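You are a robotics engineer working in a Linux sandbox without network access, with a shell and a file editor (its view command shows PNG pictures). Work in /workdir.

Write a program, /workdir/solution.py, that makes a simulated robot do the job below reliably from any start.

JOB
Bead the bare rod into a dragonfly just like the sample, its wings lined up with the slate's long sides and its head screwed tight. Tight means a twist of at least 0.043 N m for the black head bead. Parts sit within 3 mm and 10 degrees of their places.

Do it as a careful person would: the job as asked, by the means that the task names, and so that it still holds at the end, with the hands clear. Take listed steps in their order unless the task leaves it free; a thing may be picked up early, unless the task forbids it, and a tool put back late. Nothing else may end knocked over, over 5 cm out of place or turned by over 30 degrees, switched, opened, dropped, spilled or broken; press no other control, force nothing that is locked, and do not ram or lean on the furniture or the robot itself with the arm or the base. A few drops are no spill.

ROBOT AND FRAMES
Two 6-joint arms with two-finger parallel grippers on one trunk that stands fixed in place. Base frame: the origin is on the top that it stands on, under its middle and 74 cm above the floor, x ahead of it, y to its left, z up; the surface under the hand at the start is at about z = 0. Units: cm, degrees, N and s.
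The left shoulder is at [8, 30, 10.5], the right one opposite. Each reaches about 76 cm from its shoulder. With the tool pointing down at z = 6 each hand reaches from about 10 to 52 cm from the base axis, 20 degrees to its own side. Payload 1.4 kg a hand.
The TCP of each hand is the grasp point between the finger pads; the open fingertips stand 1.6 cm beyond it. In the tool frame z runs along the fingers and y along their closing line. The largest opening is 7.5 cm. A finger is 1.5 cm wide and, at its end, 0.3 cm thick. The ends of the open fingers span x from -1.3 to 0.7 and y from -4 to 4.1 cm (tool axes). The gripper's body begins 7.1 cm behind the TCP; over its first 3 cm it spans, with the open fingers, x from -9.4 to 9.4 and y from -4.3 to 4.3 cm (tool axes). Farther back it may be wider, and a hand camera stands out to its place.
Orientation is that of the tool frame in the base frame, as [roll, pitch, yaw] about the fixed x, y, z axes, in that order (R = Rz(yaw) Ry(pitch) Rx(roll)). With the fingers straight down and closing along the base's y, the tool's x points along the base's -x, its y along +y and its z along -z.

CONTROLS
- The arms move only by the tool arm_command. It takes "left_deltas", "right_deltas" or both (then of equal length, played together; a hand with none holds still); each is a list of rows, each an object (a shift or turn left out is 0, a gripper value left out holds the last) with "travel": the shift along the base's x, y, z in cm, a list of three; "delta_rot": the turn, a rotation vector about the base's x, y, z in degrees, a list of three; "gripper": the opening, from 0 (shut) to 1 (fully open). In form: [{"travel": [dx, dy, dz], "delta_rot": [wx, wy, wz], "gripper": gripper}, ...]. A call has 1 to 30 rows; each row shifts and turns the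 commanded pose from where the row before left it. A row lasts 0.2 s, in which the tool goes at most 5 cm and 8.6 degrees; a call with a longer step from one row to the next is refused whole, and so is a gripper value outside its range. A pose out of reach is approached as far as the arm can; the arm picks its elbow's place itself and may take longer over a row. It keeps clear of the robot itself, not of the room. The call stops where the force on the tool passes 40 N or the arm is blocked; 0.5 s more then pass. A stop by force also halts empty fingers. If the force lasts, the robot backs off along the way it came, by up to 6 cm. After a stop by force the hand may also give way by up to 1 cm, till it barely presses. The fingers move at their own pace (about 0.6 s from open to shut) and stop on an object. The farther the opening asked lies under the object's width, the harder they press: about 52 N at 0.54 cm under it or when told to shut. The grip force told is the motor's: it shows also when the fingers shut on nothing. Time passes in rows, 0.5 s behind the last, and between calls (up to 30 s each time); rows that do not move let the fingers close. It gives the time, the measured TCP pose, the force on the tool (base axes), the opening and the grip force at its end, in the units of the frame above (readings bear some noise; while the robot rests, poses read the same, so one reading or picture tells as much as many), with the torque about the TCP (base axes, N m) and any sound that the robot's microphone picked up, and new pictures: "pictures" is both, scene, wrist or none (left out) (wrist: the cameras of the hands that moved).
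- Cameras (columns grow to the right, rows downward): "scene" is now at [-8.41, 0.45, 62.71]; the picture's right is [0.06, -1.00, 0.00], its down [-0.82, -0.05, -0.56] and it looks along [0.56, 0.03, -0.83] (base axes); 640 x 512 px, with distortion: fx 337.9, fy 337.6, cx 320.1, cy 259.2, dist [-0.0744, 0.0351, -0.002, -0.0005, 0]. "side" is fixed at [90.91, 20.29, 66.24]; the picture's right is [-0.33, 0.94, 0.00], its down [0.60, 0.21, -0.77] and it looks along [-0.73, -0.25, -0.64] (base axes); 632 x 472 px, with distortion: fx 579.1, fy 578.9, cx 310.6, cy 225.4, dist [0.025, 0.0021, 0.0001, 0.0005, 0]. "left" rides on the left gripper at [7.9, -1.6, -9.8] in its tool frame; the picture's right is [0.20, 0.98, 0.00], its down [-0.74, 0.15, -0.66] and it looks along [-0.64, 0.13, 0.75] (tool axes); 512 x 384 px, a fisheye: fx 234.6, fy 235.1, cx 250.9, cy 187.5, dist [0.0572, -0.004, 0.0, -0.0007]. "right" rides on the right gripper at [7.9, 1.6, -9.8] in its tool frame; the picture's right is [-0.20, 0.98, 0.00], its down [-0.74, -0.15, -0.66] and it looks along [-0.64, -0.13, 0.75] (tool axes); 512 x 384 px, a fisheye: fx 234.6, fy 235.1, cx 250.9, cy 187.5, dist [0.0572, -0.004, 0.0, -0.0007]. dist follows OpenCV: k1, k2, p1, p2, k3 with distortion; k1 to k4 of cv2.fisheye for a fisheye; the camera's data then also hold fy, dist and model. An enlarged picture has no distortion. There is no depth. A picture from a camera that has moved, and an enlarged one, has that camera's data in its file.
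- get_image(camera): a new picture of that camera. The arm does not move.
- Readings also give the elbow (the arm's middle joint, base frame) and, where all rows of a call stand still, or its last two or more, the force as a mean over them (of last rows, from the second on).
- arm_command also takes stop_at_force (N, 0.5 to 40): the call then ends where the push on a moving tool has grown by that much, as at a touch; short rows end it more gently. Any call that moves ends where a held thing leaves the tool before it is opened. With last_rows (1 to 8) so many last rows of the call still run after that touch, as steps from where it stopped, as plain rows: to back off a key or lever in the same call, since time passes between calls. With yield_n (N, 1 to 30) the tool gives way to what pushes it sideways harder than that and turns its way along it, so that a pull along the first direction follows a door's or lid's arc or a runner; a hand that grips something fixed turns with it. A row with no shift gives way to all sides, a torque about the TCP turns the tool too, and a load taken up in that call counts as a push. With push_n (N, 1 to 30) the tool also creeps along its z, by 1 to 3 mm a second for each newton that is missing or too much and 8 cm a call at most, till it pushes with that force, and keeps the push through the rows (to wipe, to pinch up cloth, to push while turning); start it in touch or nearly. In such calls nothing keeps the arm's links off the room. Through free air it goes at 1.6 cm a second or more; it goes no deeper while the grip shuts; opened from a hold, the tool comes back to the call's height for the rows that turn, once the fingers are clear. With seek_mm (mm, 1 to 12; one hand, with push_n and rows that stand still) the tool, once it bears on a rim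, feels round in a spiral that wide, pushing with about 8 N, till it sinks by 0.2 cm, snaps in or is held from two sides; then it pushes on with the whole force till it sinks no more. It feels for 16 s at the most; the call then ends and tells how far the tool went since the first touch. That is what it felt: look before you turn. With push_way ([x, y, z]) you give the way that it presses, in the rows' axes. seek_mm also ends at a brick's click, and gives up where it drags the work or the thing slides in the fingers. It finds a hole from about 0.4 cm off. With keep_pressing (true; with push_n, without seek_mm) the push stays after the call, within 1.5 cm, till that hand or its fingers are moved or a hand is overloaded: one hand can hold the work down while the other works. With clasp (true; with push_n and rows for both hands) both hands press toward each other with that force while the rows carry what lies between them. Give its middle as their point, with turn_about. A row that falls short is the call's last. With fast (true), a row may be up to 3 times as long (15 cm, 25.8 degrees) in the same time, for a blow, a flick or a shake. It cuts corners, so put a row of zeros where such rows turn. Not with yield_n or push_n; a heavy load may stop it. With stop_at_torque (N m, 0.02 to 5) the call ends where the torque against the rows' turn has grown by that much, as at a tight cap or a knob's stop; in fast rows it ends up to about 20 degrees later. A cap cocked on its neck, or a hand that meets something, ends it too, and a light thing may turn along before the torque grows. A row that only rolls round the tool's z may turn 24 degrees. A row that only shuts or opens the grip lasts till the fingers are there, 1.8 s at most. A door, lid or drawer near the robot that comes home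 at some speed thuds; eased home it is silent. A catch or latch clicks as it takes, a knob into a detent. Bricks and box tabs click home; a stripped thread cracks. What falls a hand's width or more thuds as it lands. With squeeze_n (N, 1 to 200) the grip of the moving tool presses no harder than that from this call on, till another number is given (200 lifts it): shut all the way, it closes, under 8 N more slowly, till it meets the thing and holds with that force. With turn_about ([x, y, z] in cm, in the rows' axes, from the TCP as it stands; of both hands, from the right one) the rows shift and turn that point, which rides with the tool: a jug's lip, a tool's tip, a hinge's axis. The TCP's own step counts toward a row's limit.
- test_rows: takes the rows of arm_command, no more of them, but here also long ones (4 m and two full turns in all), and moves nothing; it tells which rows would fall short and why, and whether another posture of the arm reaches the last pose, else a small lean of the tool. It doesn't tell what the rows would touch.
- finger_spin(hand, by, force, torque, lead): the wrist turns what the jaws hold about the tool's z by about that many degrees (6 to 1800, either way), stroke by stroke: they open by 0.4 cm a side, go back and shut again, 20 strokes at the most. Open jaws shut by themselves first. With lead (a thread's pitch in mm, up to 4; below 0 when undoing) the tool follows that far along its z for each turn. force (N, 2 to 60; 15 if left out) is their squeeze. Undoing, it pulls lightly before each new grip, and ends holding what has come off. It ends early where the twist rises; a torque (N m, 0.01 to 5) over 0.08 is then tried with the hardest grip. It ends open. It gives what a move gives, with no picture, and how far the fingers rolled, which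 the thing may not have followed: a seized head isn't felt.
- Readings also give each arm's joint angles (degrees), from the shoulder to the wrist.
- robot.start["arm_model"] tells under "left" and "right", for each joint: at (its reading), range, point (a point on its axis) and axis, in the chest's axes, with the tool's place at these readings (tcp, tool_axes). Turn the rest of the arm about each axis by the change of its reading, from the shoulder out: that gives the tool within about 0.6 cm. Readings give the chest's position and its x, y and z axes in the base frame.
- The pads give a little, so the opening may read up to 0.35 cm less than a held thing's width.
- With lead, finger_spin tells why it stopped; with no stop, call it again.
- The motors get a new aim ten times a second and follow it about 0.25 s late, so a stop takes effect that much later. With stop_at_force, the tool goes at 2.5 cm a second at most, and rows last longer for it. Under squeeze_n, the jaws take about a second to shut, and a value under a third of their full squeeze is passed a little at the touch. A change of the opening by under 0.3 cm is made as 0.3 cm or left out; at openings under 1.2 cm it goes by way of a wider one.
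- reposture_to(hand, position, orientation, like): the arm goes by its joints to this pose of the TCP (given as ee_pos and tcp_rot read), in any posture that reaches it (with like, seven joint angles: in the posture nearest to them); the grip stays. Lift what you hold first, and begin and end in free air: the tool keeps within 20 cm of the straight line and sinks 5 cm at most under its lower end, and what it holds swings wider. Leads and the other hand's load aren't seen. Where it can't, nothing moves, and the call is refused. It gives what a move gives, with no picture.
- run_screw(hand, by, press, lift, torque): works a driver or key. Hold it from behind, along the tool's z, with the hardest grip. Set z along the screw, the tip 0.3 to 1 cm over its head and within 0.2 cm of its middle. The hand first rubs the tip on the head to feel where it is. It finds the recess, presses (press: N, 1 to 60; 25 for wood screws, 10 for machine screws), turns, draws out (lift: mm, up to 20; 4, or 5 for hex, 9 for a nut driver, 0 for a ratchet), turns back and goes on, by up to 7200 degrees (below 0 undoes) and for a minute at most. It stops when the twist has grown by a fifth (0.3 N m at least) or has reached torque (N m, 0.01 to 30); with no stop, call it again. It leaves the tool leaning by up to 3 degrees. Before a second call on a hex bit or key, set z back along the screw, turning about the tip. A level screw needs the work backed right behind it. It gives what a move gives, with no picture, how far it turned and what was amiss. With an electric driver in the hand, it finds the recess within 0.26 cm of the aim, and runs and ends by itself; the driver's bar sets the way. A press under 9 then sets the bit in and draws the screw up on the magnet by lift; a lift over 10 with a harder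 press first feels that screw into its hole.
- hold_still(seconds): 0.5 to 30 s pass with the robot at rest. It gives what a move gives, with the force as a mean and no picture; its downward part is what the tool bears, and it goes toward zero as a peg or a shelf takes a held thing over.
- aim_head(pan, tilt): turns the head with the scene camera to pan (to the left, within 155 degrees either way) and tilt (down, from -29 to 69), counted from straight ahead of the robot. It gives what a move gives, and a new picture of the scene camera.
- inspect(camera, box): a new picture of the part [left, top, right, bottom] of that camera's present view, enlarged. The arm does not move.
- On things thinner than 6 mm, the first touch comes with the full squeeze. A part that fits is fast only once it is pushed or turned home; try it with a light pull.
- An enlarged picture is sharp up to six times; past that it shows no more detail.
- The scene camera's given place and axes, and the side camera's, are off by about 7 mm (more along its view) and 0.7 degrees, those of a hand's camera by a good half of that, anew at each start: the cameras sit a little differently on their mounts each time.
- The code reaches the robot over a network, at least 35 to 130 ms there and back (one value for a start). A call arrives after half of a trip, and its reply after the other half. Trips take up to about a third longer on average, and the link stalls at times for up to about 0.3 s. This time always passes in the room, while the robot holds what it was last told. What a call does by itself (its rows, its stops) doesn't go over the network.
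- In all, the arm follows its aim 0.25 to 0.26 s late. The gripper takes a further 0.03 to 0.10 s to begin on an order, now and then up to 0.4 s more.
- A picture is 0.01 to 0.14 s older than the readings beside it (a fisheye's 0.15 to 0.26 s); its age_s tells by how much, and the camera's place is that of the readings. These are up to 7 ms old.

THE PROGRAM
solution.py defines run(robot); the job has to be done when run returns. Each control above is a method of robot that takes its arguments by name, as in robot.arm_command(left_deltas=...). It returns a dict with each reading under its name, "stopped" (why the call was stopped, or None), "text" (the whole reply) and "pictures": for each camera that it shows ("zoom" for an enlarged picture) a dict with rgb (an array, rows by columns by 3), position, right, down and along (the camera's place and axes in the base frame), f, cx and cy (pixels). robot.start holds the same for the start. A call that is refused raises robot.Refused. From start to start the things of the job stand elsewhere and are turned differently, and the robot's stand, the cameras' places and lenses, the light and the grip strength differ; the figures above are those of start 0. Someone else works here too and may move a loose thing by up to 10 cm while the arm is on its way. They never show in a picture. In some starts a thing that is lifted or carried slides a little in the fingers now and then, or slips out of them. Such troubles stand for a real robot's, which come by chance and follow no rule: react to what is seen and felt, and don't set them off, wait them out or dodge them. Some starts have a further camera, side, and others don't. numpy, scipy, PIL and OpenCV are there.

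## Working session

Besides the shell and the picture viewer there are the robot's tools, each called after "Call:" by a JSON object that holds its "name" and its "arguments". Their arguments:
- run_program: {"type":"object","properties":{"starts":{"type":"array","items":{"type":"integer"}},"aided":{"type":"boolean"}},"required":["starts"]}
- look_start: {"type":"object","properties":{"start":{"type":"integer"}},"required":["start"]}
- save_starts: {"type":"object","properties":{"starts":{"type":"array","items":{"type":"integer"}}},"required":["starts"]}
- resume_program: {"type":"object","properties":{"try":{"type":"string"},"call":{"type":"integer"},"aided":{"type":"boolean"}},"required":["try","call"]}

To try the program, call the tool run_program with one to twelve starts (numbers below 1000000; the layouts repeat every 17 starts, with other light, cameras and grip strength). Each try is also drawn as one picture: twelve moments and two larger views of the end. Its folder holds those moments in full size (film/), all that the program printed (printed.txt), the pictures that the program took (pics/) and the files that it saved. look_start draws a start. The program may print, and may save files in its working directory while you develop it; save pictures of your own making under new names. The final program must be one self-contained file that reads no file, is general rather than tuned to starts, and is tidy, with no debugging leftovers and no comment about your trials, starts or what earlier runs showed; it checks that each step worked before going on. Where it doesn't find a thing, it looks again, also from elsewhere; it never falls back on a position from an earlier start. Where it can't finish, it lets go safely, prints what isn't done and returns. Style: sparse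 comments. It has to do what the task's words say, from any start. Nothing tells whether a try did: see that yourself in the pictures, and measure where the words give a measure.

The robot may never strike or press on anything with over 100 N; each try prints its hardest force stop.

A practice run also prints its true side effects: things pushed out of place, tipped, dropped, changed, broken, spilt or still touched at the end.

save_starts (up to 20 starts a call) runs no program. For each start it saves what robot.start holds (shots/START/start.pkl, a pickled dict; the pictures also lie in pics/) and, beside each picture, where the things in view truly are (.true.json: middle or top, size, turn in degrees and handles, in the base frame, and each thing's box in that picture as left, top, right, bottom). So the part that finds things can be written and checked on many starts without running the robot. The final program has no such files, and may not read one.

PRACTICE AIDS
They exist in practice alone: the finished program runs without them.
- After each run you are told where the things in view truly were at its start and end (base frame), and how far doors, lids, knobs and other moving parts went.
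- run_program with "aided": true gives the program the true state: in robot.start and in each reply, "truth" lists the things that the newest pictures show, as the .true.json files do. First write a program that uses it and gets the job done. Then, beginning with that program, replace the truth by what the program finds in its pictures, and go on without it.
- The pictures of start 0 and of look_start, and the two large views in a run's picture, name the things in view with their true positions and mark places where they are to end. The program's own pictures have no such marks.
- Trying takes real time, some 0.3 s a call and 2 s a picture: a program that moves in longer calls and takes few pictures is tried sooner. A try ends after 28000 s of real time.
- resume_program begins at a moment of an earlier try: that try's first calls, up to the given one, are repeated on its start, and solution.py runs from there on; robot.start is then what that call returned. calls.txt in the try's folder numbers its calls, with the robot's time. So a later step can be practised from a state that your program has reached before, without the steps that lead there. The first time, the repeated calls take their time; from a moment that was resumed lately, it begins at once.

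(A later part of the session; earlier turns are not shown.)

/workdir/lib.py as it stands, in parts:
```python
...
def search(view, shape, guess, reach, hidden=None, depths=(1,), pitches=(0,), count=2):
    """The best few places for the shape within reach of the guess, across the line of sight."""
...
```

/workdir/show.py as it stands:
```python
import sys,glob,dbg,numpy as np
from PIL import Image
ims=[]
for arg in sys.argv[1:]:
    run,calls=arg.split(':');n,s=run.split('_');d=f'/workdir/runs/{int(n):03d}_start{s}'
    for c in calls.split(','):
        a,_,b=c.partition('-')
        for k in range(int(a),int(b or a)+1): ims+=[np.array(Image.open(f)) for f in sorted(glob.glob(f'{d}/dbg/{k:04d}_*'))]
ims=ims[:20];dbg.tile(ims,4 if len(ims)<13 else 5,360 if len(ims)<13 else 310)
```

View /workdir/v/m.png

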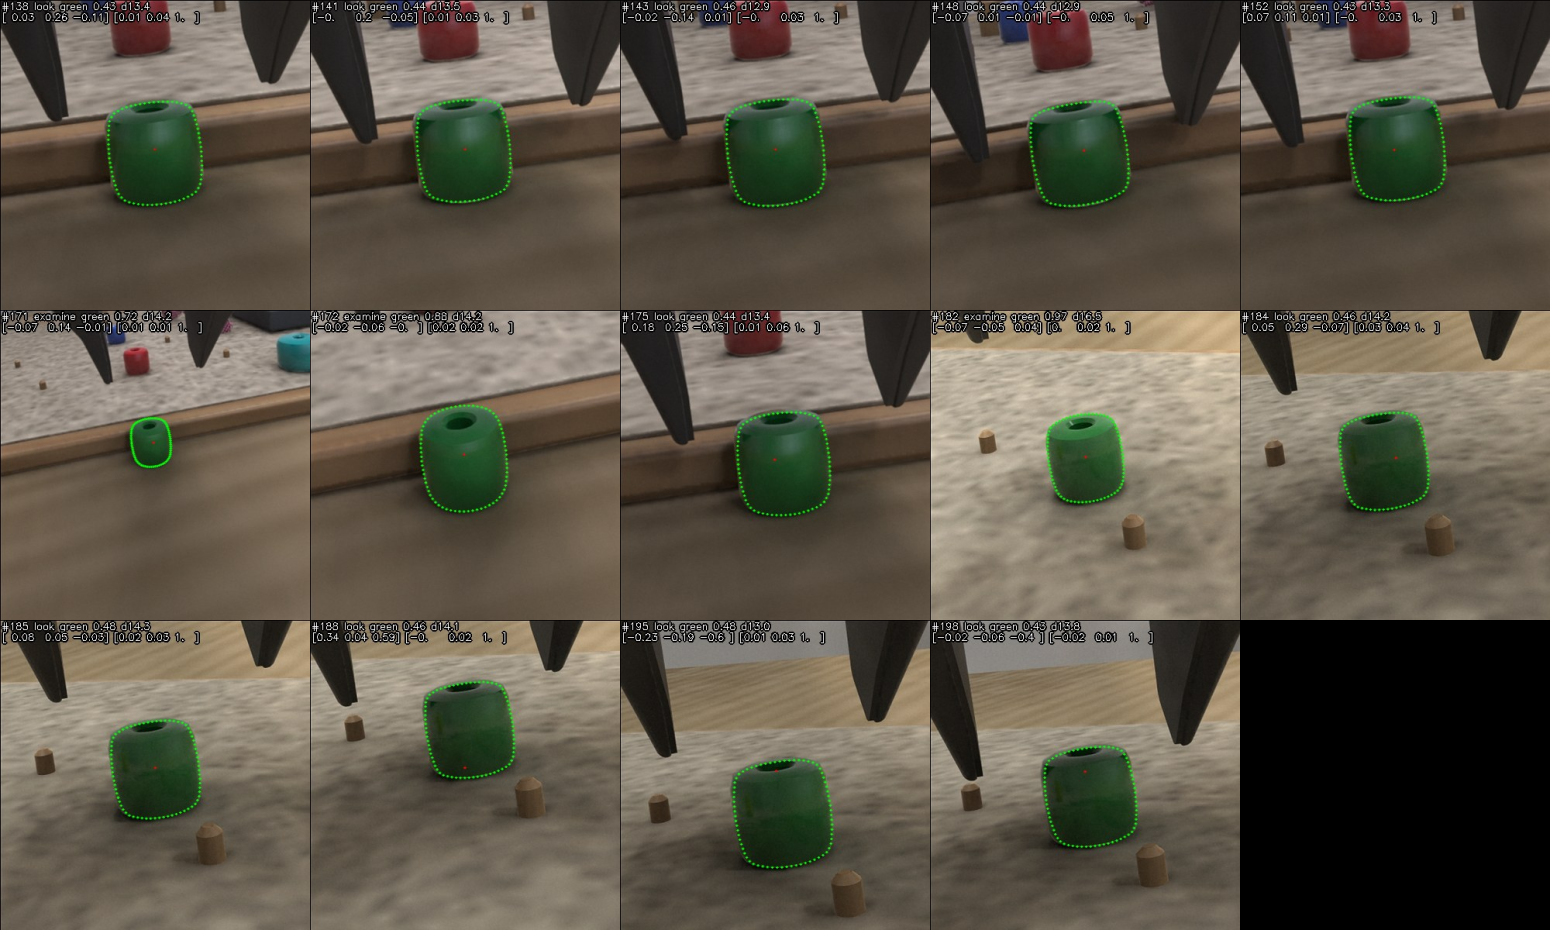

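```bash
cd /workdir && awk -F'[# ]' '$2>=218 && $2<=262' runs/033_start55/moves.txt | cut -c1-200;  sed -n 97,122p runs/033_start55/log.txt | cut -c1-250; cat > an21.py <<'E'
import re,glob,numpy as np
rows=[]
for f in sorted(glob.glob('runs/03[0-3]_*/moves.txt')+glob.glob('runs/02[6-9]_*/moves.txt')):
    e=[]
    for l in open(f):
        m=re.search(r' ([lr]) (\S+) q \[(.*?)\] q-aim \[(.*?)\]',l)
        q=np.array(m[3].split(),float);d=np.array(m[4].split(),float)
        if 'sink' in m[2] and q[2]<55:e.append((round(q[2]),d[2]))
    if e:print(f[5:17],' '.join(f'{a}:{b:.1f}' for a,b in e))
E
python an21.py
```

```text
351#219 r travel/follow/_play q [25.  54.4 45.5 35.8 79.2 -7.5] q-aim [-0.2 -0.6 -0.2  0.3 -0.6 -0.5] c [62.19 -0.73  5.31] w 3.28 f [-4. -2. -2.] dm [ 0.03  0.05 -0.03]
354#222 r glide/follow/_play q [25.7 60.7 40.6 34.7 80.2 -6.6] q-aim [-0.   1.1 -1.2  1.3  0.  -0.2] c [63.39  0.18  2.18] w 3.28 f [6. 2. 2.] dm [ 0.05 -0.01 -0.03]
358#223 r close_in/settle/_play q [25.7 61.2 41.2 33.4 80.3 -6.3] q-aim [-0.   1.6 -1.3  0.8  0.1  0.1] c [63.51  0.32  1.54] w 3.28 f [6. 3. 2.] dm [-0.01  0.05 -0.03]
363#224 r close_in/settle/_play q [25.8 60.2 43.  32.1 80.2 -6.5] q-aim [ 0.1  0.6  0.5 -0.5  0.  -0.1] c [63.41  0.41  1.74] w 3.28 f [ 0. -0. -2.] dm [-0.01  0.04 -0.  ]
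364#226 r _sink/sink/_play q [25.7 60.2 43.8 31.9 80.2 -6.5] q-aim [-0.1 -0.6  0.8 -0.2  0.   0. ] c [63.27  0.22  1.2 ] w 3.28 f [5. 2. 1.] dm [-0.    0.05 -0.04]
366#228 r _sink/sink/_play q [25.8 58.7 43.7 31.9 80.2 -6.5] q-aim [ 0.1 -0.1 -0.1  0.   0.   0. ] c [63.46  0.37  2.95] w 3.28 f [8. 4. 1.] dm [ 0.02 -0.01  0.01]
370#229 r close_in/settle/_play q [25.7 61.5 38.5 35.1 80.2 -6.3] q-aim [ 0.1 -0.3  0.2  0.4  0.1  0.2] c [63.81  0.47  2.73] w 3.28 f [-0.  0. -0.] dm [0.05 0.03 0.05]
372#231 r _sink/sink/_play q [25.6 61.8 38.5 35.1 80.2 -6.3] q-aim [-0.1 -1.3  0.   0.   0.   0. ] c [63.8   0.35  2.35] w 3.28 f [-4. -2. -1.] dm [ 0.03  0.04 -0.  ]
373#232 r _sink/sink/_play q [25.6 61.8 37.8 34.9 80.2 -6.4] q-aim [ 0.  -1.2 -0.7 -0.2  0.  -0.1] c [64.11  0.46  2.87] w 3.28 f [2. 1. 1.] dm [ 0.04  0.02 -0.02]
375#233 r _sink/sink/_play q [25.6 63.9 36.8 35.2 80.2 -6.3] q-aim [ 0.   0.4 -1.   0.3  0.   0.1] c [64.05  0.47  1.22] w 3.28 f [8. 3. 0.] dm [0.04 0.04 0.02]
376#234 r _sink/sink/_play q [25.6 63.6 37.2 34.4 80.2 -6.4] q-aim [ 0.  -0.5  0.4 -0.8  0.  -0.1] c [64.24  0.54  1.51] w 3.28 f [ 3.  1. -0.] dm [0.04 0.02 0.06]
378#236 r _sink/sink/_play q [25.6 63.1 36.6 34.6 80.2 -6.3] q-aim [ 0.   0.9 -0.6  0.2  0.   0.1] c [64.47  0.62  2.41] w 3.28 f [9. 4. 0.] dm [0.08 0.01 0.04]
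382#237 r close_in/settle/_play q [25.6 60.6 41.  33.  80.1 -6.5] q-aim [ 0.  -0.   0.4 -0.6  0.   0. ] c [63.81  0.37  2.43] w 3.28 f [5. 2. 0.] dm [-0.01  0.03 -0.04]
383#239 r _sink/sink/_play q [25.7 60.7 41.1 33.  80.2 -6.5] q-aim [ 0.1 -1.1  0.1  0.   0.1  0. ] c [63.79  0.41  2.33] w 3.28 f [-3. -1. -0.] dm [0.04 0.   0.04]
385#240 r _sink/sink/_play q [25.6 61.  41.1 33.  80.1 -6.5] q-aim [-0.1 -0.8  0.   0.  -0.1  0. ] c [63.76  0.34  1.92] w 3.28 f [-6. -3. -2.] dm [ 0.02  0.03 -0.04]
386#241 r _sink/sink/_play q [25.5 61.3 41.  33.  80.1 -6.5] q-aim [-0.1 -0.5 -0.1  0.   0.   0. ] c [63.78  0.27  1.68] w 3.28 f [2. 2. 0.] dm [-0.01  0.07 -0.02]
388#242 r _sink/sink/_play q [25.6 61.3 41.  33.  80.1 -6.5] q-aim [ 0.1 -0.5  0.   0.   0.   0. ] c [63.77  0.28  1.67] w 3.28 f [0. 0. 0.] dm [ 0.04 -0.02 -0.03]
389#244 r _sink/sink/_play q [25.6 60.9 39.5 33.6 80.1 -6.5] q-aim [ 0.   1.  -1.5  0.6  0.   0. ] c [64.1   0.49  3.  ] w 3.28 f [ 4.  3. -0.] dm [ 0.03  0.02 -0.02]
391#246 r _sink/sink/_play q [25.6 63.9 37.2 34.6 80.2 -6.5] q-aim [ 0.   1.1 -2.3  1.   0.1  0. ] c [64.1   0.5   1.06] w 3.28 f [9. 6. 1.] dm [ 0.01  0.06 -0.01]
392#247 r _sink/sink/_play q [25.6 64.1 35.7 34.9 80.2 -6.5] q-aim [ 0.   0.  -1.5  0.3  0.   0. ] c [64.43  0.68  1.76] w 3.28 f [-2. -1.  0.] dm [-0.02  0.06 -0.05]
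394#248 r _sink/sink/_play q [25.7 64.1 34.  35.3 80.2 -6.5] q-aim [ 0.1 -0.8 -1.7  0.4  0.   0. ] c [64.78  0.93  2.81] w 3.28 f [0. 0. 1.] dm [-0.01  0.02 -0.07]
395#249 r _sink/sink/_play q [25.7 65.5 34.4 34.9 80.2 -6.5] q-aim [ 0.  -0.4  0.4 -0.4  0.   0. ] c [64.6   0.84  1.07] w 3.28 f [7. 3. 1.] dm [-0.02  0.02 -0.08]
396#251 r _sink/sink/_play q [25.7 63.9 34.6 34.7 80.2 -6.5] q-aim [ 0.  -0.2  0.2 -0.2  0.   0. ] c [64.86  1.    2.88] w 3.28 f [-0. -2. -0.] dm [0.03 0.06 0.04]
398#252 r glide/follow/_play q [25.6 60.5 40.  33.8 80.1 -6.5] q-aim [-0.1  0.4 -0.7 -0.2 -0.1 -0.1] c [63.87  0.42  3.08] w 3.28 f [7. 3. 0.] dm [-0.02  0.04  0.01]
400#254 r _sink/sink/_play q [25.6 61.  40.1 33.8 80.1 -6.5] q-aim [ 0.  -1.3  0.1  0.   0.   0. ] c [63.81  0.4   2.38] w 3.28 f [-0. -0.  2.] dm [ 0.02  0.07 -0.07]
401#255 r _sink/sink/_play q [25.6 61.1 40.2 33.8 80.1 -6.5] q-aim [ 0.  -1.1  0.1  0.   0.   0. ] c [63.78  0.35  2.27] w 3.28 f [2. 1. 0.] dm [ 0.03  0.04 -0.  ]
402#256 r _sink/sink/_play q [25.6 61.1 40.2 33.8 80.1 -6.5] q-aim [ 0.  -1.1  0.   0.   0.   0. ] c [63.77  0.37  2.23] w 3.28 f [4. 2. 2.] dm [ 0.02  0.06 -0.04]
404#257 r _sink/sink/_play q [25.7 61.1 42.2 33.2 80.2 -6.5] q-aim [ 0.1 -1.1  2.  -0.6  0.1  0. ] c [63.27  0.21  1.05] w 3.28 f [-0. -0. -0.] dm [0.03 0.05 0.  ]
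406#259 r pick/grip/_play q [25.7 61.1 42.2 33.2 80.2 -6.5] q-aim [ 0.1 -1.1  2.  -0.6  0.1  0. ] c [63.26  0.24  1.08] w 1.43 f [1. 0. 0.] dm [0.02 0.08 0.03]
408#260 r glide/follow/_play q [25.8 59.2 43.2 32.8 80.2 -6.5] q-aim [ 0.1 -0.6  1.1 -0.3  0.1  0.1] c [63.28  0.29  2.44] w 1.43 f [-4. -1. -2.] dm [ 0.04  0.01 -0.08]
410#261 r glide/follow/_play q [25.7 55.  45.5 35.6 80.1 -6.6] q-aim [ 0.  -0.1  0.  -0.2  0.   0. ] c [62.01 -0.43  4.66] w 1.43 f [-0. -0. -1.] dm [ 0.01 -0.   -0.1 ]
339#218 choose_grasp  green[63.57  0.01  1.64]z[-0.  0.  1.]x0s1.24 -> G(0.3 r green az39 t44 sl0 w3.2) 
351#221 examine R green[63.57  0.01  1.64]z[-0.  0.  1.]x0s1.24 -> [63.32  0.44  1.53]z[0.   0.02 1.  ]x-0 TRUE green [42.2, 4.5, 6.5] y120.0 t0 | green [63.1, 0.1, 1.7] y-98.0 t0
364#226 sink r 0.62 b-0.15 got 0.54 r64 sink_to
366#228 sink r -1.50 b0.00 got -1.75 r64 close_in
372#231 sink r 1.71 b-0.15 got 0.38 r65 sink_to
373#232 sink r 1.33 b0.00 got -0.52 r65 sink_to
375#233 sink r 1.85 b0.15 got 1.65 r65 sink_to
376#234 sink r 0.20 b0.30 got -0.29 r65 sink_to
378#236 sink r -1.50 b0.00 got -0.90 r65 close_in
383#239 sink r 1.34 b-0.15 got 0.10 r65 sink_to
385#240 sink r 1.24 b0.00 got 0.40 r65 sink_to
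386#241 sink r 0.84 b0.15 got 0.24 r65 sink_to
388#242 sink r 0.59 b0.30 got 0.01 r65 sink_to
389#244 sink r -1.50 b0.00 got -1.33 r65 close_in
391#246 sink r 2.14 b-0.15 got 1.94 r65 sink_to
392#247 sink r 0.19 b0.00 got -0.70 r65 sink_to
394#248 sink r 0.89 b0.15 got -1.05 r66 sink_to
395#249 sink r 1.95 b0.30 got 1.74 r66 sink_to
396#251 sink r -1.50 b0.00 got -1.81 r66 close_in
400#254 sink r 2.00 b-0.15 got 0.70 r65 sink_to
401#255 sink r 1.30 b0.00 got 0.11 r65 sink_to
402#256 sink r 1.19 b0.15 got 0.04 r65 sink_to
404#257 sink r 1.15 b0.30 got 1.18 r64 sink_to
404#258 close_in R green [63.4   0.3   1.56]z[-0. -0.  1.]x0 [-0.55 -0.44  1.16]z[ 0.54  0.43 -0.72]x-141 -> [63.74  0.56  1.53]z[-0. -0.  1.]x0 corner [63.27  0.21  1.05] miss [-0.05 -0.02 -0.02] err [ 0.2 -0.3  0.7  0.2  1.  -2.8  0.6  0.5 -0.3]
410#262 look_at_load R -> None green[-0.04 -0.1   1.67]z[-0.69  0.   -0.72]x-132s1.00 w1.43
420#265 look_at_load R -> None green[-0.03 -0.02  1.68]z[-0.69  0.   -0.72]x-132s1.00 w1.43
028_start35/ 26:2.2 27:1.0 27:0.4 27:-0.3 31:4.2 26:2.2 28:1.5 28:0.5 28:0.2 28:0.3 16:-2.9 18:1.2 21:3.6 37:-0.5
028_start36/ 51:-0.5 20:-0.3 21:1.3 22:0.5 23:1.5 23:-0.1 23:0.7 23:0.5 24:0.1 23:-0.9 16:2.1 16:-0.9 18:2.5 16:-1.5 18:1.5 15:-1.7 15:-0.6 13:-1.5 19:6.2 16:-2.9 16:0.1 19:2.1 24:0.8 23:-0.3 24:0.9 25:1.0 25:0.0
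028_start37/ 43:0.8 43:0.0 43:-0.1 55:-0.2 55:0.0
028_start39/ 52:0.2 52:0.0 52:0.0
028_start41/ 38:-0.1 38:0.0
028_start44/ 32:-1.2 28:-4.1 25:-2.8 19:-6.1 15:-3.8 34:-0.2 34:0.8 35:0.5
028_start45/ 23:0.7 22:-0.7 22:-0.6 22:0.6 20:-2.8 16:-3.5 19:2.7 20:-3.9 24:4.5 25:1.0 55:0.1
028_start47/ 23:-0.8 24:1.4 22:-2.4 18:-3.7 17:-0.5 20:-0.2 20:-0.3 21:1.2 19:-1.8 18:-1.4 22:0.6 22:-0.1 20:-2.3 18:-2.1 21:-2.2 21:0.8 50:0.2
028_start48/ 22:-0.5 23:1.5 24:1.1 22:-0.4 24:1.4 26:1.2 27:1.2
028_start50/ 42:-0.1 42:-0.1 42:0.2 42:0.1 22:0.6 20:-2.2 19:-1.2 21:-1.4 21:-0.4 21:-0.3 20:-0.6 19:-1.5 27:1.8 26:-0.2 25:-1.1 27:1.4 28:1.8 20:-4.9 20:0.3 19:-0.9 31:-0.4 30:-0.6 29:-1.3 29:0.5 35:-0.5 34:1.5 34:0.2 34:-0.8 34:0.0
029_start19/ 49:0.0 49:-0.3
029_start2/m 26:-0.2 27:0.6 27:0.3 27:-0.7 27:0.2
029_start36/ 50:0.2 50:0.0
031_start16/ 41:-0.1 42:-0.5 42:0.1 42:0.0 42:0.1 43:1.5 43:0.6 42:-0.2 42:-0.3
031_start19/ 28:0.5 34:0.0 33:-0.1 33:0.7 34:-0.5 35:0.2 40:0.1 40:0.4 41:0.2 41:0.2 40:-0.3 38:-0.1 38:0.0 38:0.6 38:-0.2 39:0.5 39:0.4 39:-0.2 39:0.3 40:0.6 40:0.4 40:0.3 40:0.1 40:-0.1 40:-0.5 42:2.6 37:-1.0 37:-0.4 36:-0.5 35:-0.9 34:-1.4 36:-0.6 36:-0.5 36:-0.1 35:-0.7 34:-0.9 34:-0.9 35:0.2 34:-0.3 34:-0.1 34:-0.4
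031_start2/m 31:0.7 29:-0.2 28:0.2 28:2.7 18:-0.7 17:-0.5 16:-1.4 18:1.8 20:0.0
031_start33/ 42:0.5 42:-0.2 31:1.5 32:0.0
031_start36/ 30:0.2 24:0.0 25:1.4 26:0.6 26:0.1 27:0.9 25:0.0 25:0.0 49:-0.2 24:-2.5 18:-5.6 18:-0.7 17:-0.9 15:-1.8 23:-0.9 22:-0.8 25:2.8
032_start19/ 40:0.1 39:-1.1 38:-1.1 38:0.0 36:-2.1 28:-0.7 42:-0.1 42:0.0 42:0.2 42:0.0 42:-0.2 37:0.2
032_start2/m 26:5.0 28:2.3 29:1.1 30:0.4 30:0.1 37:0.4 37:0.0 38:0.9 38:0.1 38:-0.2 21:-2.1 21:0.0
032_start36/ 31:0.6 30:-0.4 40:0.0 51:0.0 51:0.0 51:0.1 51:-0.1 51:-0.1 48:-0.2
033_start53/ 45:-0.7 45:0.1 44:-0.5 44:-0.2 43:-0.9 37:0.1 37:-0.2 38:0.4 38:0.7 38:0.0 35:0.6 35:0.0 36:0.5 35:-0.2 36:-0.3 36:0.1 37:0.6 37:0.4 38:0.1 35:0.1 35:-0.1 35:-0.1 34:-0.4 34:0.1 51:0.0 34:-0.4 34:-0.2 33:-0.3 32:-1.4 25:-0.7 26:-1.1 32:-0.1 32:0.1 32:0.1 32:-0.2 32:0.0 34:-0.4 34:0.0 34:-0.1 33:-0.9
033_start54/ 35:2.2 35:-0.4 34:-0.9
033_start55/ 37:-1.2 37:-1.0 36:-1.0 34:-1.4 33:-1.1 31:-1.9 32:0.3 30:-1.7 36:-1.1 36:-0.4 34:-2.0 33:0.0 44:0.8 44:-0.1 38:0.0 38:-0.7 37:-1.0 37:0.4 37:-0.6 41:0.1 41:0.0 41:-0.1 41:0.0 40:-1.5 37:-2.3 36:-1.5 34:-1.7 34:0.4 35:0.2 40:0.1 40:0.1 40:0.0 42:2.0
033_start64/ 38:-0.4 38:-0.4 38:-0.4 37:-0.9 35:-1.3 41:0.8 42:1.0 42:0.5 42:-0.2 38:-0.1 38:0.6 53:0.5 53:0.0 53:-0.7
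033_start67/ 43:-0.7 43:-0.4 43:0.0 43:-0.1 42:-0.5 46:-0.3 38:-0.2 39:0.3
```

```bash
cd /workdir && for s in 53 54 64; do echo == $s; grep -n -B7 -A2 "add_part  !!" runs/033_start$s/log.txt | cut -c1-330; done
```

```text
== 53
166-755#388 examine L gold[71.59  5.99  0.56]z[0. 0. 1.]x-0s1.16 -> [71.47  5.41  0.59]z[0.02 0.01 1.  ]x-1 TRUE gold [27.4, 3.3, 1.5] y-46.0 t0 | gold [71.3, 4.4, 0.5] y-129.0 t180
167-765#392 sink l 1.19 b-0.15 got 0.88 r69 sink_to
168-766#393 sink l 0.32 b0.00 got 0.15 r69 sink_to
169-768#394 sink l 0.17 b0.15 got -0.20 r69 sink_to
170-769#395 sink l 0.37 b0.30 got 0.06 r69 sink_to
171-769#396 close_in L gold [71.52  5.82  0.57]z[-0. -0.  1.]x-0 [-0.89  0.13  1.58]z[ 0.8 -0.  -0.6]x-136 -> [71.65  5.82  0.53]z[-0. -0.  1.]x-0 corner [71.63  5.42  1.  ] miss [ 0.1  -0.17  0.3 ] err [-0.3 -0.1  1.   1.2  1.   0.5  0.8  1.1 -0.1]
172-777#399 look_at_load L !! the fingers have lost the gold bead
173:777#399 add_part  !! the fingers have lost the gold bead
174-784#413 survey [37.82  8.03  1.  ]z[0. 0. 1.]x0 [37.7  7.   2.8]z[0. 0. 1.]x0 ['pu', 'bl', 'gr', 'bl', 'gr', 'or', 'go', 'pi', 'te', 'wh', 'go', 'he'] pink[38.6 15.3  2.9]t0s1.3 red[22.4 -0.   1.6]t0s1.2 gold[27.8  4.8  1.3]t0s1.2 teal[26.1 -4.   1.6]t0s1.2 gold[72.2  5.1  0.5]t0s1.2 head[46.7 -5.4  2.1]t0s1.1 white[20.9 17.
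175-784#413 choose_grasp  gold[72.24  5.12  0.55]z[ 0. -0.  1.]x-0s1.16 -> G(39.8 l gold az7 t52 sl-24 w2.8) 
== 54
169-632#369 sink r 1.44 b0.00 got 1.14 r48 slide_on
170-632#370 slide_on  R 0.64 -> True 
171-635#373 shows_threaded  L -> True TRUE slate [37.5, 5.5, 9.5] y0.0 t0 | pink [37.5, 5.5, 12.4] y177.0 t0 | large [37.5, 5.5, 14.3] y138.0 t180 | white [20.5, 16.0, 3.5] y0.0 t0
172-635#373 SAVED 9
173-635#373 add_part  -> None None
174-635#373 choose_grasp  white[20.86 16.68  2.81]z[-0. -0.  1.]x-0s0.91 -> G(7.0 r white az10 t40 sl0 w3.2) 
175-644#377 examine R white[20.86 16.68  2.81]z[-0. -0.  1.]x-0s0.91 !! the white wings is not where it was
176:644#377 add_part  !! the white wings is not where it was
177-651#391 survey [37.75  7.23  1.  ]z[0. 0. 1.]x0 [37.6  6.2  2.8]z[0. 0. 1.]x0 ['pu', 'bl', 'gr', 'bl', 'gr', 'or', 'go', 'pi', 'te', 'wh', 'go', 'he'] gold[34.1 18.1  1.4]t0s1.2 red[22.3 -0.8  1.7]t0s1.2 yellow[54.1  4.7  1.9]t0s1.2 head[41.3 -3.5  2.4]t0s1.1 white[20.8 16.7  2.8]t0s0.9 pink[21.8 -0.8  2.8]t0s0.6
178-651#391 choose_grasp  white[20.85 16.73  2.81]z[-0. -0.  1.]x-0s0.93 -> G(7.1 r white az10 t40 sl0 w3.2) 
179-662#394 examine R white[20.85 16.73  2.81]z[-0. -0.  1.]x-0s0.93 -> [18.57 15.82  6.5 ]z[ 0.02 -0.01  1.  ]x20 TRUE white [20.5, 16.0, 3.5] y0.0 t0
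180-675#399 sink r 0.90 b-0.15 got 0.62 r47 sink_to
181-676#400 sink r 0.28 b0.00 got 0.12 r47 sink_to
182-677#401 sink r 0.16 b0.15 got 0.00 r47 sink_to
183-677#402 close_in R white [18.57 15.82  6.5 ]z[-0.  0.  1.]x20 [-0.55 -0.31  1.3 ]z[ 0.56  0.32 -0.77]x-150 -> [18.57 15.82  6.5 ]z[-0.  0.  1.]x20 corner [18.62 15.78  6.28] miss [0.17 0.03 0.16] err [ 0.9 -0.2 -0.2 -3.7  0.9  1.4 -1.   0.2 -0.2]
184-684#405 look_at_load R !! the fingers have lost the white wings
185:684#405 add_part  !! the fingers have lost the white wings
186-690#419 survey [37.76  7.21  1.  ]z[0. 0. 1.]x0 [37.61  6.18  2.8 ]z[0. 0. 1.]x0 ['pu', 'bl', 'gr', 'bl', 'gr', 'or', 'go', 'pi', 'te', 'wh', 'go', 'he'] gold[34.1 18.   1.4]t0s1.2 red[22.3 -0.8  1.6]t0s1.2 yellow[54.1  4.7  1.9]t0s1.2 head[41.3 -3.5  2.4]t0s1.1 white[20.8 16.7  2.8]t0s0.9 pink[21.8 -0.8  2.8]t0s0.6
187-690#419 choose_grasp  white[20.85 16.71  2.81]z[-0. -0.  1.]x-0s0.94 -> G(7.6 l white az10 t50 sl0 w3.2) 
--
228-852#506 measure_gap  R -> [-0.13 -0.27  1.58] ax[0. 0.] TRUE slate [37.5, 5.5, 9.5] y0.0 t0 | black [37.4, 5.2, 20.6] y15.0 t0
229-861#510 measure_gap  R -> [-0.09 -0.09  0.38] ax[-0.01 -0.01] TRUE slate [37.5, 5.5, 9.5] y0.0 t0 | black [37.4, 5.4, 19.4] y15.0 t1
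230-863#511 sink r 0.68 b0.00 got 0.37 r47 slide_on
231-863#512 slide_on  R 0.38 -> True 
232-869#515 HEARD  thud
233-869#516 shows_threaded  L -> False TRUE slate [37.5, 5.5, 9.5] y0.0 t0 | pink [37.5, 5.5, 12.4] y177.0 t0 | white [37.5, 5.5, 16.2] y-3.0 t0 | black [30.4, 9.6, 2.0] y174.0 t180
234-872#518 shows_threaded  R -> False TRUE slate [37.5, 5.5, 9.5] y0.0 t0 | pink [37.5, 5.5, 12.4] y177.0 t0 | white [37.5, 5.5, 16.2] y-3.0 t0 | black [30.4, 9.6, 2.0] y174.0 t180
235:872#518 add_part  !! the black head bead did not go on the rod
236-882#533 survey [37.75  7.22  1.  ]z[0. 0. 1.]x0 [37.61  6.19  2.8 ]z[0. 0. 1.]x0 ['pu', 'bl', 'gr', 'bl', 'gr', 'or', 'go', 'pi', 'te', 'wh', 'go', 'he'] red[22.3 -0.8  1.6]t0s1.2 yellow[54.1  4.7  1.9]t0s1.2 head[30.8 10.4  1.9]t180s0.9 pink[21.8 -0.8  2.8]t0s0.6 white[30.   9.5  2.7]t0s0.5
237-894#535 shows_threaded  L -> False TRUE slate [37.5, 5.5, 9.5] y0.0 t0 | pink [37.5, 5.5, 12.4] y177.0 t0 | white [37.5, 5.5, 16.2] y-3.0 t0 | black [30.4, 9.6, 2.0] y174.0 t180
== 64
84-345#190 slide_on  R 0.84 -> True 
85-347#191 HEARD  thud
86-349#193 shows_threaded  L -> True TRUE slate [38.6, 4.5, 9.5] y0.0 t0 | green [38.6, 4.4, 6.5] y4.0 t180 | green [62.1, 2.7, 1.7] y-18.0 t0 | pink [35.6, 12.1, 2.2] y168.0 t0 | white [21.7, 15.1, 3.5] y0.0 t0
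87-349#193 SAVED 3
88-349#193 add_part  -> None None
89-349#193 choose_grasp  blue[38.01 25.95  0.83]z[-0. -0.  1.]x116s1.00 -> G(0.0 l blue az-12 t40 sl0 w3.2) 
90-353#195 examine L blue[38.01 25.95  0.83]z[-0. -0.  1.]x116s1.00 !! the blue bead is not where it was
91:353#195 add_part  !! the blue bead is not where it was
92-362#210 survey [38.77  4.98  1.  ]z[0. 0. 1.]x-1 [38.61  3.96  2.8 ]z[0. 0. 1.]x-1 ['pu', 'bl', 'gr', 'bl', 'gr', 'or', 'go', 'pi', 'te', 'wh', 'go', 'he'] pink[35.8 11.6  2.8]t0s1.4 blue[31.9 27.7  0.7]t0s1.2 gold[31.  -4.6  1.4]t0s1.2 orange[28.5  5.   1.6]t0s1.2 yellow[55.3  2.2  1.7]t0s1.2 red[23.2 -2.8  1.6]t0s1.2 gold[3
93-362#210 choose_grasp  blue[31.92 27.69  0.66]z[ 0. -0.  1.]x0s1.21 -> G(0.1 l blue az2 t40 sl0 w3.2) 
```

```bash
cd /workdir && rm -f v/m.png; python show.py 33_54:376-377,393-394,421-423,505-518; sed -n 188,200p runs/033_start54/log.txt | cut -c1-260;  sed -n 218,232p runs/033_start54/log.txt | cut -c1-260; awk -F'[# ]' '$2>=503 && $2<=516' runs/033_start54/moves.txt | cut -c1-200
```

```text
701#422 examine L white[20.85 16.71  2.81]z[-0. -0.  1.]x-0s0.94 -> [20.41 16.44  2.77]z[0.05 0.03 1.  ]x-1 TRUE white [20.5, 16.0, 3.5] y0.0 t0
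709#426 sink l 1.12 b-0.15 got 1.30 r19 sink_to
710#427 sink l -0.18 b-0.30 got -0.14 r19 sink_to
710#428 close_in L white [20.41 16.44  2.77]z[-0. -0.  1.]x-1 [-0.81 -0.13  1.19]z[ 0.76  0.12 -0.64]x-171 -> [20.58 16.57  2.59]z[-0. -0.  1.]x-1 corner [20.35 16.77  2.2 ] miss [-0.02  0.34 -0.19] err [ 0.2 -0.  -0.3 -0.7 -0.4  1.   0.1  1.1 -0.4]
717#432 look_at_load L -> None white[0.27 0.   1.5 ]z[-0.77  0.03 -0.64]x-162s1.00 w1.41
728#435 look_at_load L -> None white[0.27 0.   1.5 ]z[-0.77  0.03 -0.64]x-163s1.00 w1.41
728#436 find_tip  R -> True [ 0.14  0.35 -0.25]
728#437 find_tip  L -> True [ 0.02 -0.01 -0.31]
732#440 measure_gap  L -> [-0.49  0.01  1.51] ax[-0.01  0.  ] TRUE slate [37.5, 5.5, 9.5] y0.0 t0 | white [37.2, 5.5, 20.7] y0.0 t1
737#443 measure_gap  L -> [-0.01  0.13  0.62] ax[-0.01  0.02] TRUE slate [37.5, 5.5, 9.5] y0.0 t0 | white [37.5, 5.7, 19.7] y0.0 t0
739#444 sink l 1.42 b0.00 got 1.67 r39 slide_on
739#445 slide_on  L 0.62 -> True 
743#448 shows_threaded  R -> True TRUE slate [37.5, 5.5, 9.5] y0.0 t0 | pink [37.5, 5.5, 12.4] y177.0 t0 | white [37.5, 5.5, 16.2] y-3.0 t0
813#483 SAVED 11
813#483 add_part  -> None None
813#483 choose_grasp  head[41.31 -3.48  2.39]z[-0. -0.  1.]x-0s1.09 -> G(0.4 r head az35 t40 sl0 w3.9) 
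817#486 examine R head[41.31 -3.48  2.39]z[-0. -0.  1.]x-0s1.09 -> [41.89 -3.51  1.9 ]z[-0.02  0.01  1.  ]x6 TRUE black [41.4, -4.2, 2.0] y-12.0 t0
834#493 sink r 0.95 b-0.15 got 0.83 r44 sink_to
834#494 close_in R head [41.89 -3.51  1.9 ]z[ 0. -0.  1.]x6 [-0.52 -0.36  1.14]z[ 0.53  0.37 -0.77]x-145 -> [41.93 -3.42  1.79]z[ 0. -0.  1.]x6 corner [41.72 -3.58  1.38] miss [-0.06  0.01  0.01] err [ 0.9 -0.2 -0.2 -3.7  0.9  1.4 -1.   0.2 -0.2]
841#498 look_at_load R -> None head[ 0.17 -0.01  1.53]z[-0.64 -0.   -0.76]x-144s1.00 w2.08
849#501 look_at_load R -> None head[ 0.21 -0.    1.5 ]z[-0.64 -0.   -0.76]x-144s1.00 w2.08
849#502 find_tip  L -> True [-0.08 -0.33 -0.56]
849#503 find_tip  R -> True [ 0.22 -0.05 -0.08]
852#506 measure_gap  R -> [-0.13 -0.27  1.58] ax[0. 0.] TRUE slate [37.5, 5.5, 9.5] y0.0 t0 | black [37.4, 5.2, 20.6] y15.0 t0
861#510 measure_gap  R -> [-0.09 -0.09  0.38] ax[-0.01 -0.01] TRUE slate [37.5, 5.5, 9.5] y0.0 t0 | black [37.4, 5.4, 19.4] y15.0 t1
863#511 sink r 0.68 b0.00 got 0.37 r47 slide_on
863#512 slide_on  R 0.38 -> True 
869#515 HEARD  thud
852#504 r glide/follow/_play q [ 44.1  22.7  62.2  60.2  78.8 -14. ] q-aim [ 0.  -0.1 -0.7  0.8  0.   0.2] c [37.52  5.76 20.02] w 2.08 f [0. 0. 0.] dm [-0.02 -0.01 -0.02]
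857#507 r thread/settle/_play q [ 44.3  21.   67.5  55.9  79.  -14. ] q-aim [ 0.   0.1 -0.1  0.4  0.1  0. ] c [37.47  5.82 18.89] w 2.08 f [-0.  1. -1.] dm [-0.01 -0.04 -0.07]
861#508 r thread/settle/_play q [ 44.3  21.2  67.6  55.6  78.9 -14. ] q-aim [ 0.   0.3 -0.   0.1 -0.   0. ] c [37.53  5.95 18.86] w 2.08 f [-0. -0. -1.] dm [-0.01 -0.01  0.06]
863#511 r _sink/sink/_play q [ 44.3  21.6  67.5  55.5  78.9 -14. ] q-aim [ 0.  -0.4 -0.1 -0.1  0.   0. ] c [37.64  6.03 18.5 ] w 2.08 f [1. 0. 1.] dm [ 0.01 -0.03 -0.07]
866#513 r start_thread/follow/_play q [49.5 20.9 68.8 54.5 98.   8.7] q-aim [ 0.2 -0.5  0.9 -0.6 -0.2 -0.3] c [37.33  6.18 18.49] w 2.08 f [ 0. -0. -2.] dm [ 0.   -0.01 -0.  ]
867#514 r let_go/grip/_play q [49.5 20.9 68.8 54.5 98.   8.8] q-aim [ 0.1 -0.4  0.6 -0.4 -0.1 -0.1] c [37.31  6.19 18.5 ] w 3.67 f [-1. -2. -1.] dm [-0.   -0.    0.01]
869#515 r glide/follow/_play q [49.5 24.3 55.3 64.3 98.   8.7] q-aim [-0.   0.1 -0.4  0.  -0.  -0. ] c [37.37  6.27 22.1 ] w 3.67 f [-2. -3. -4.] dm [-0.01  0.02 -0.04]
```

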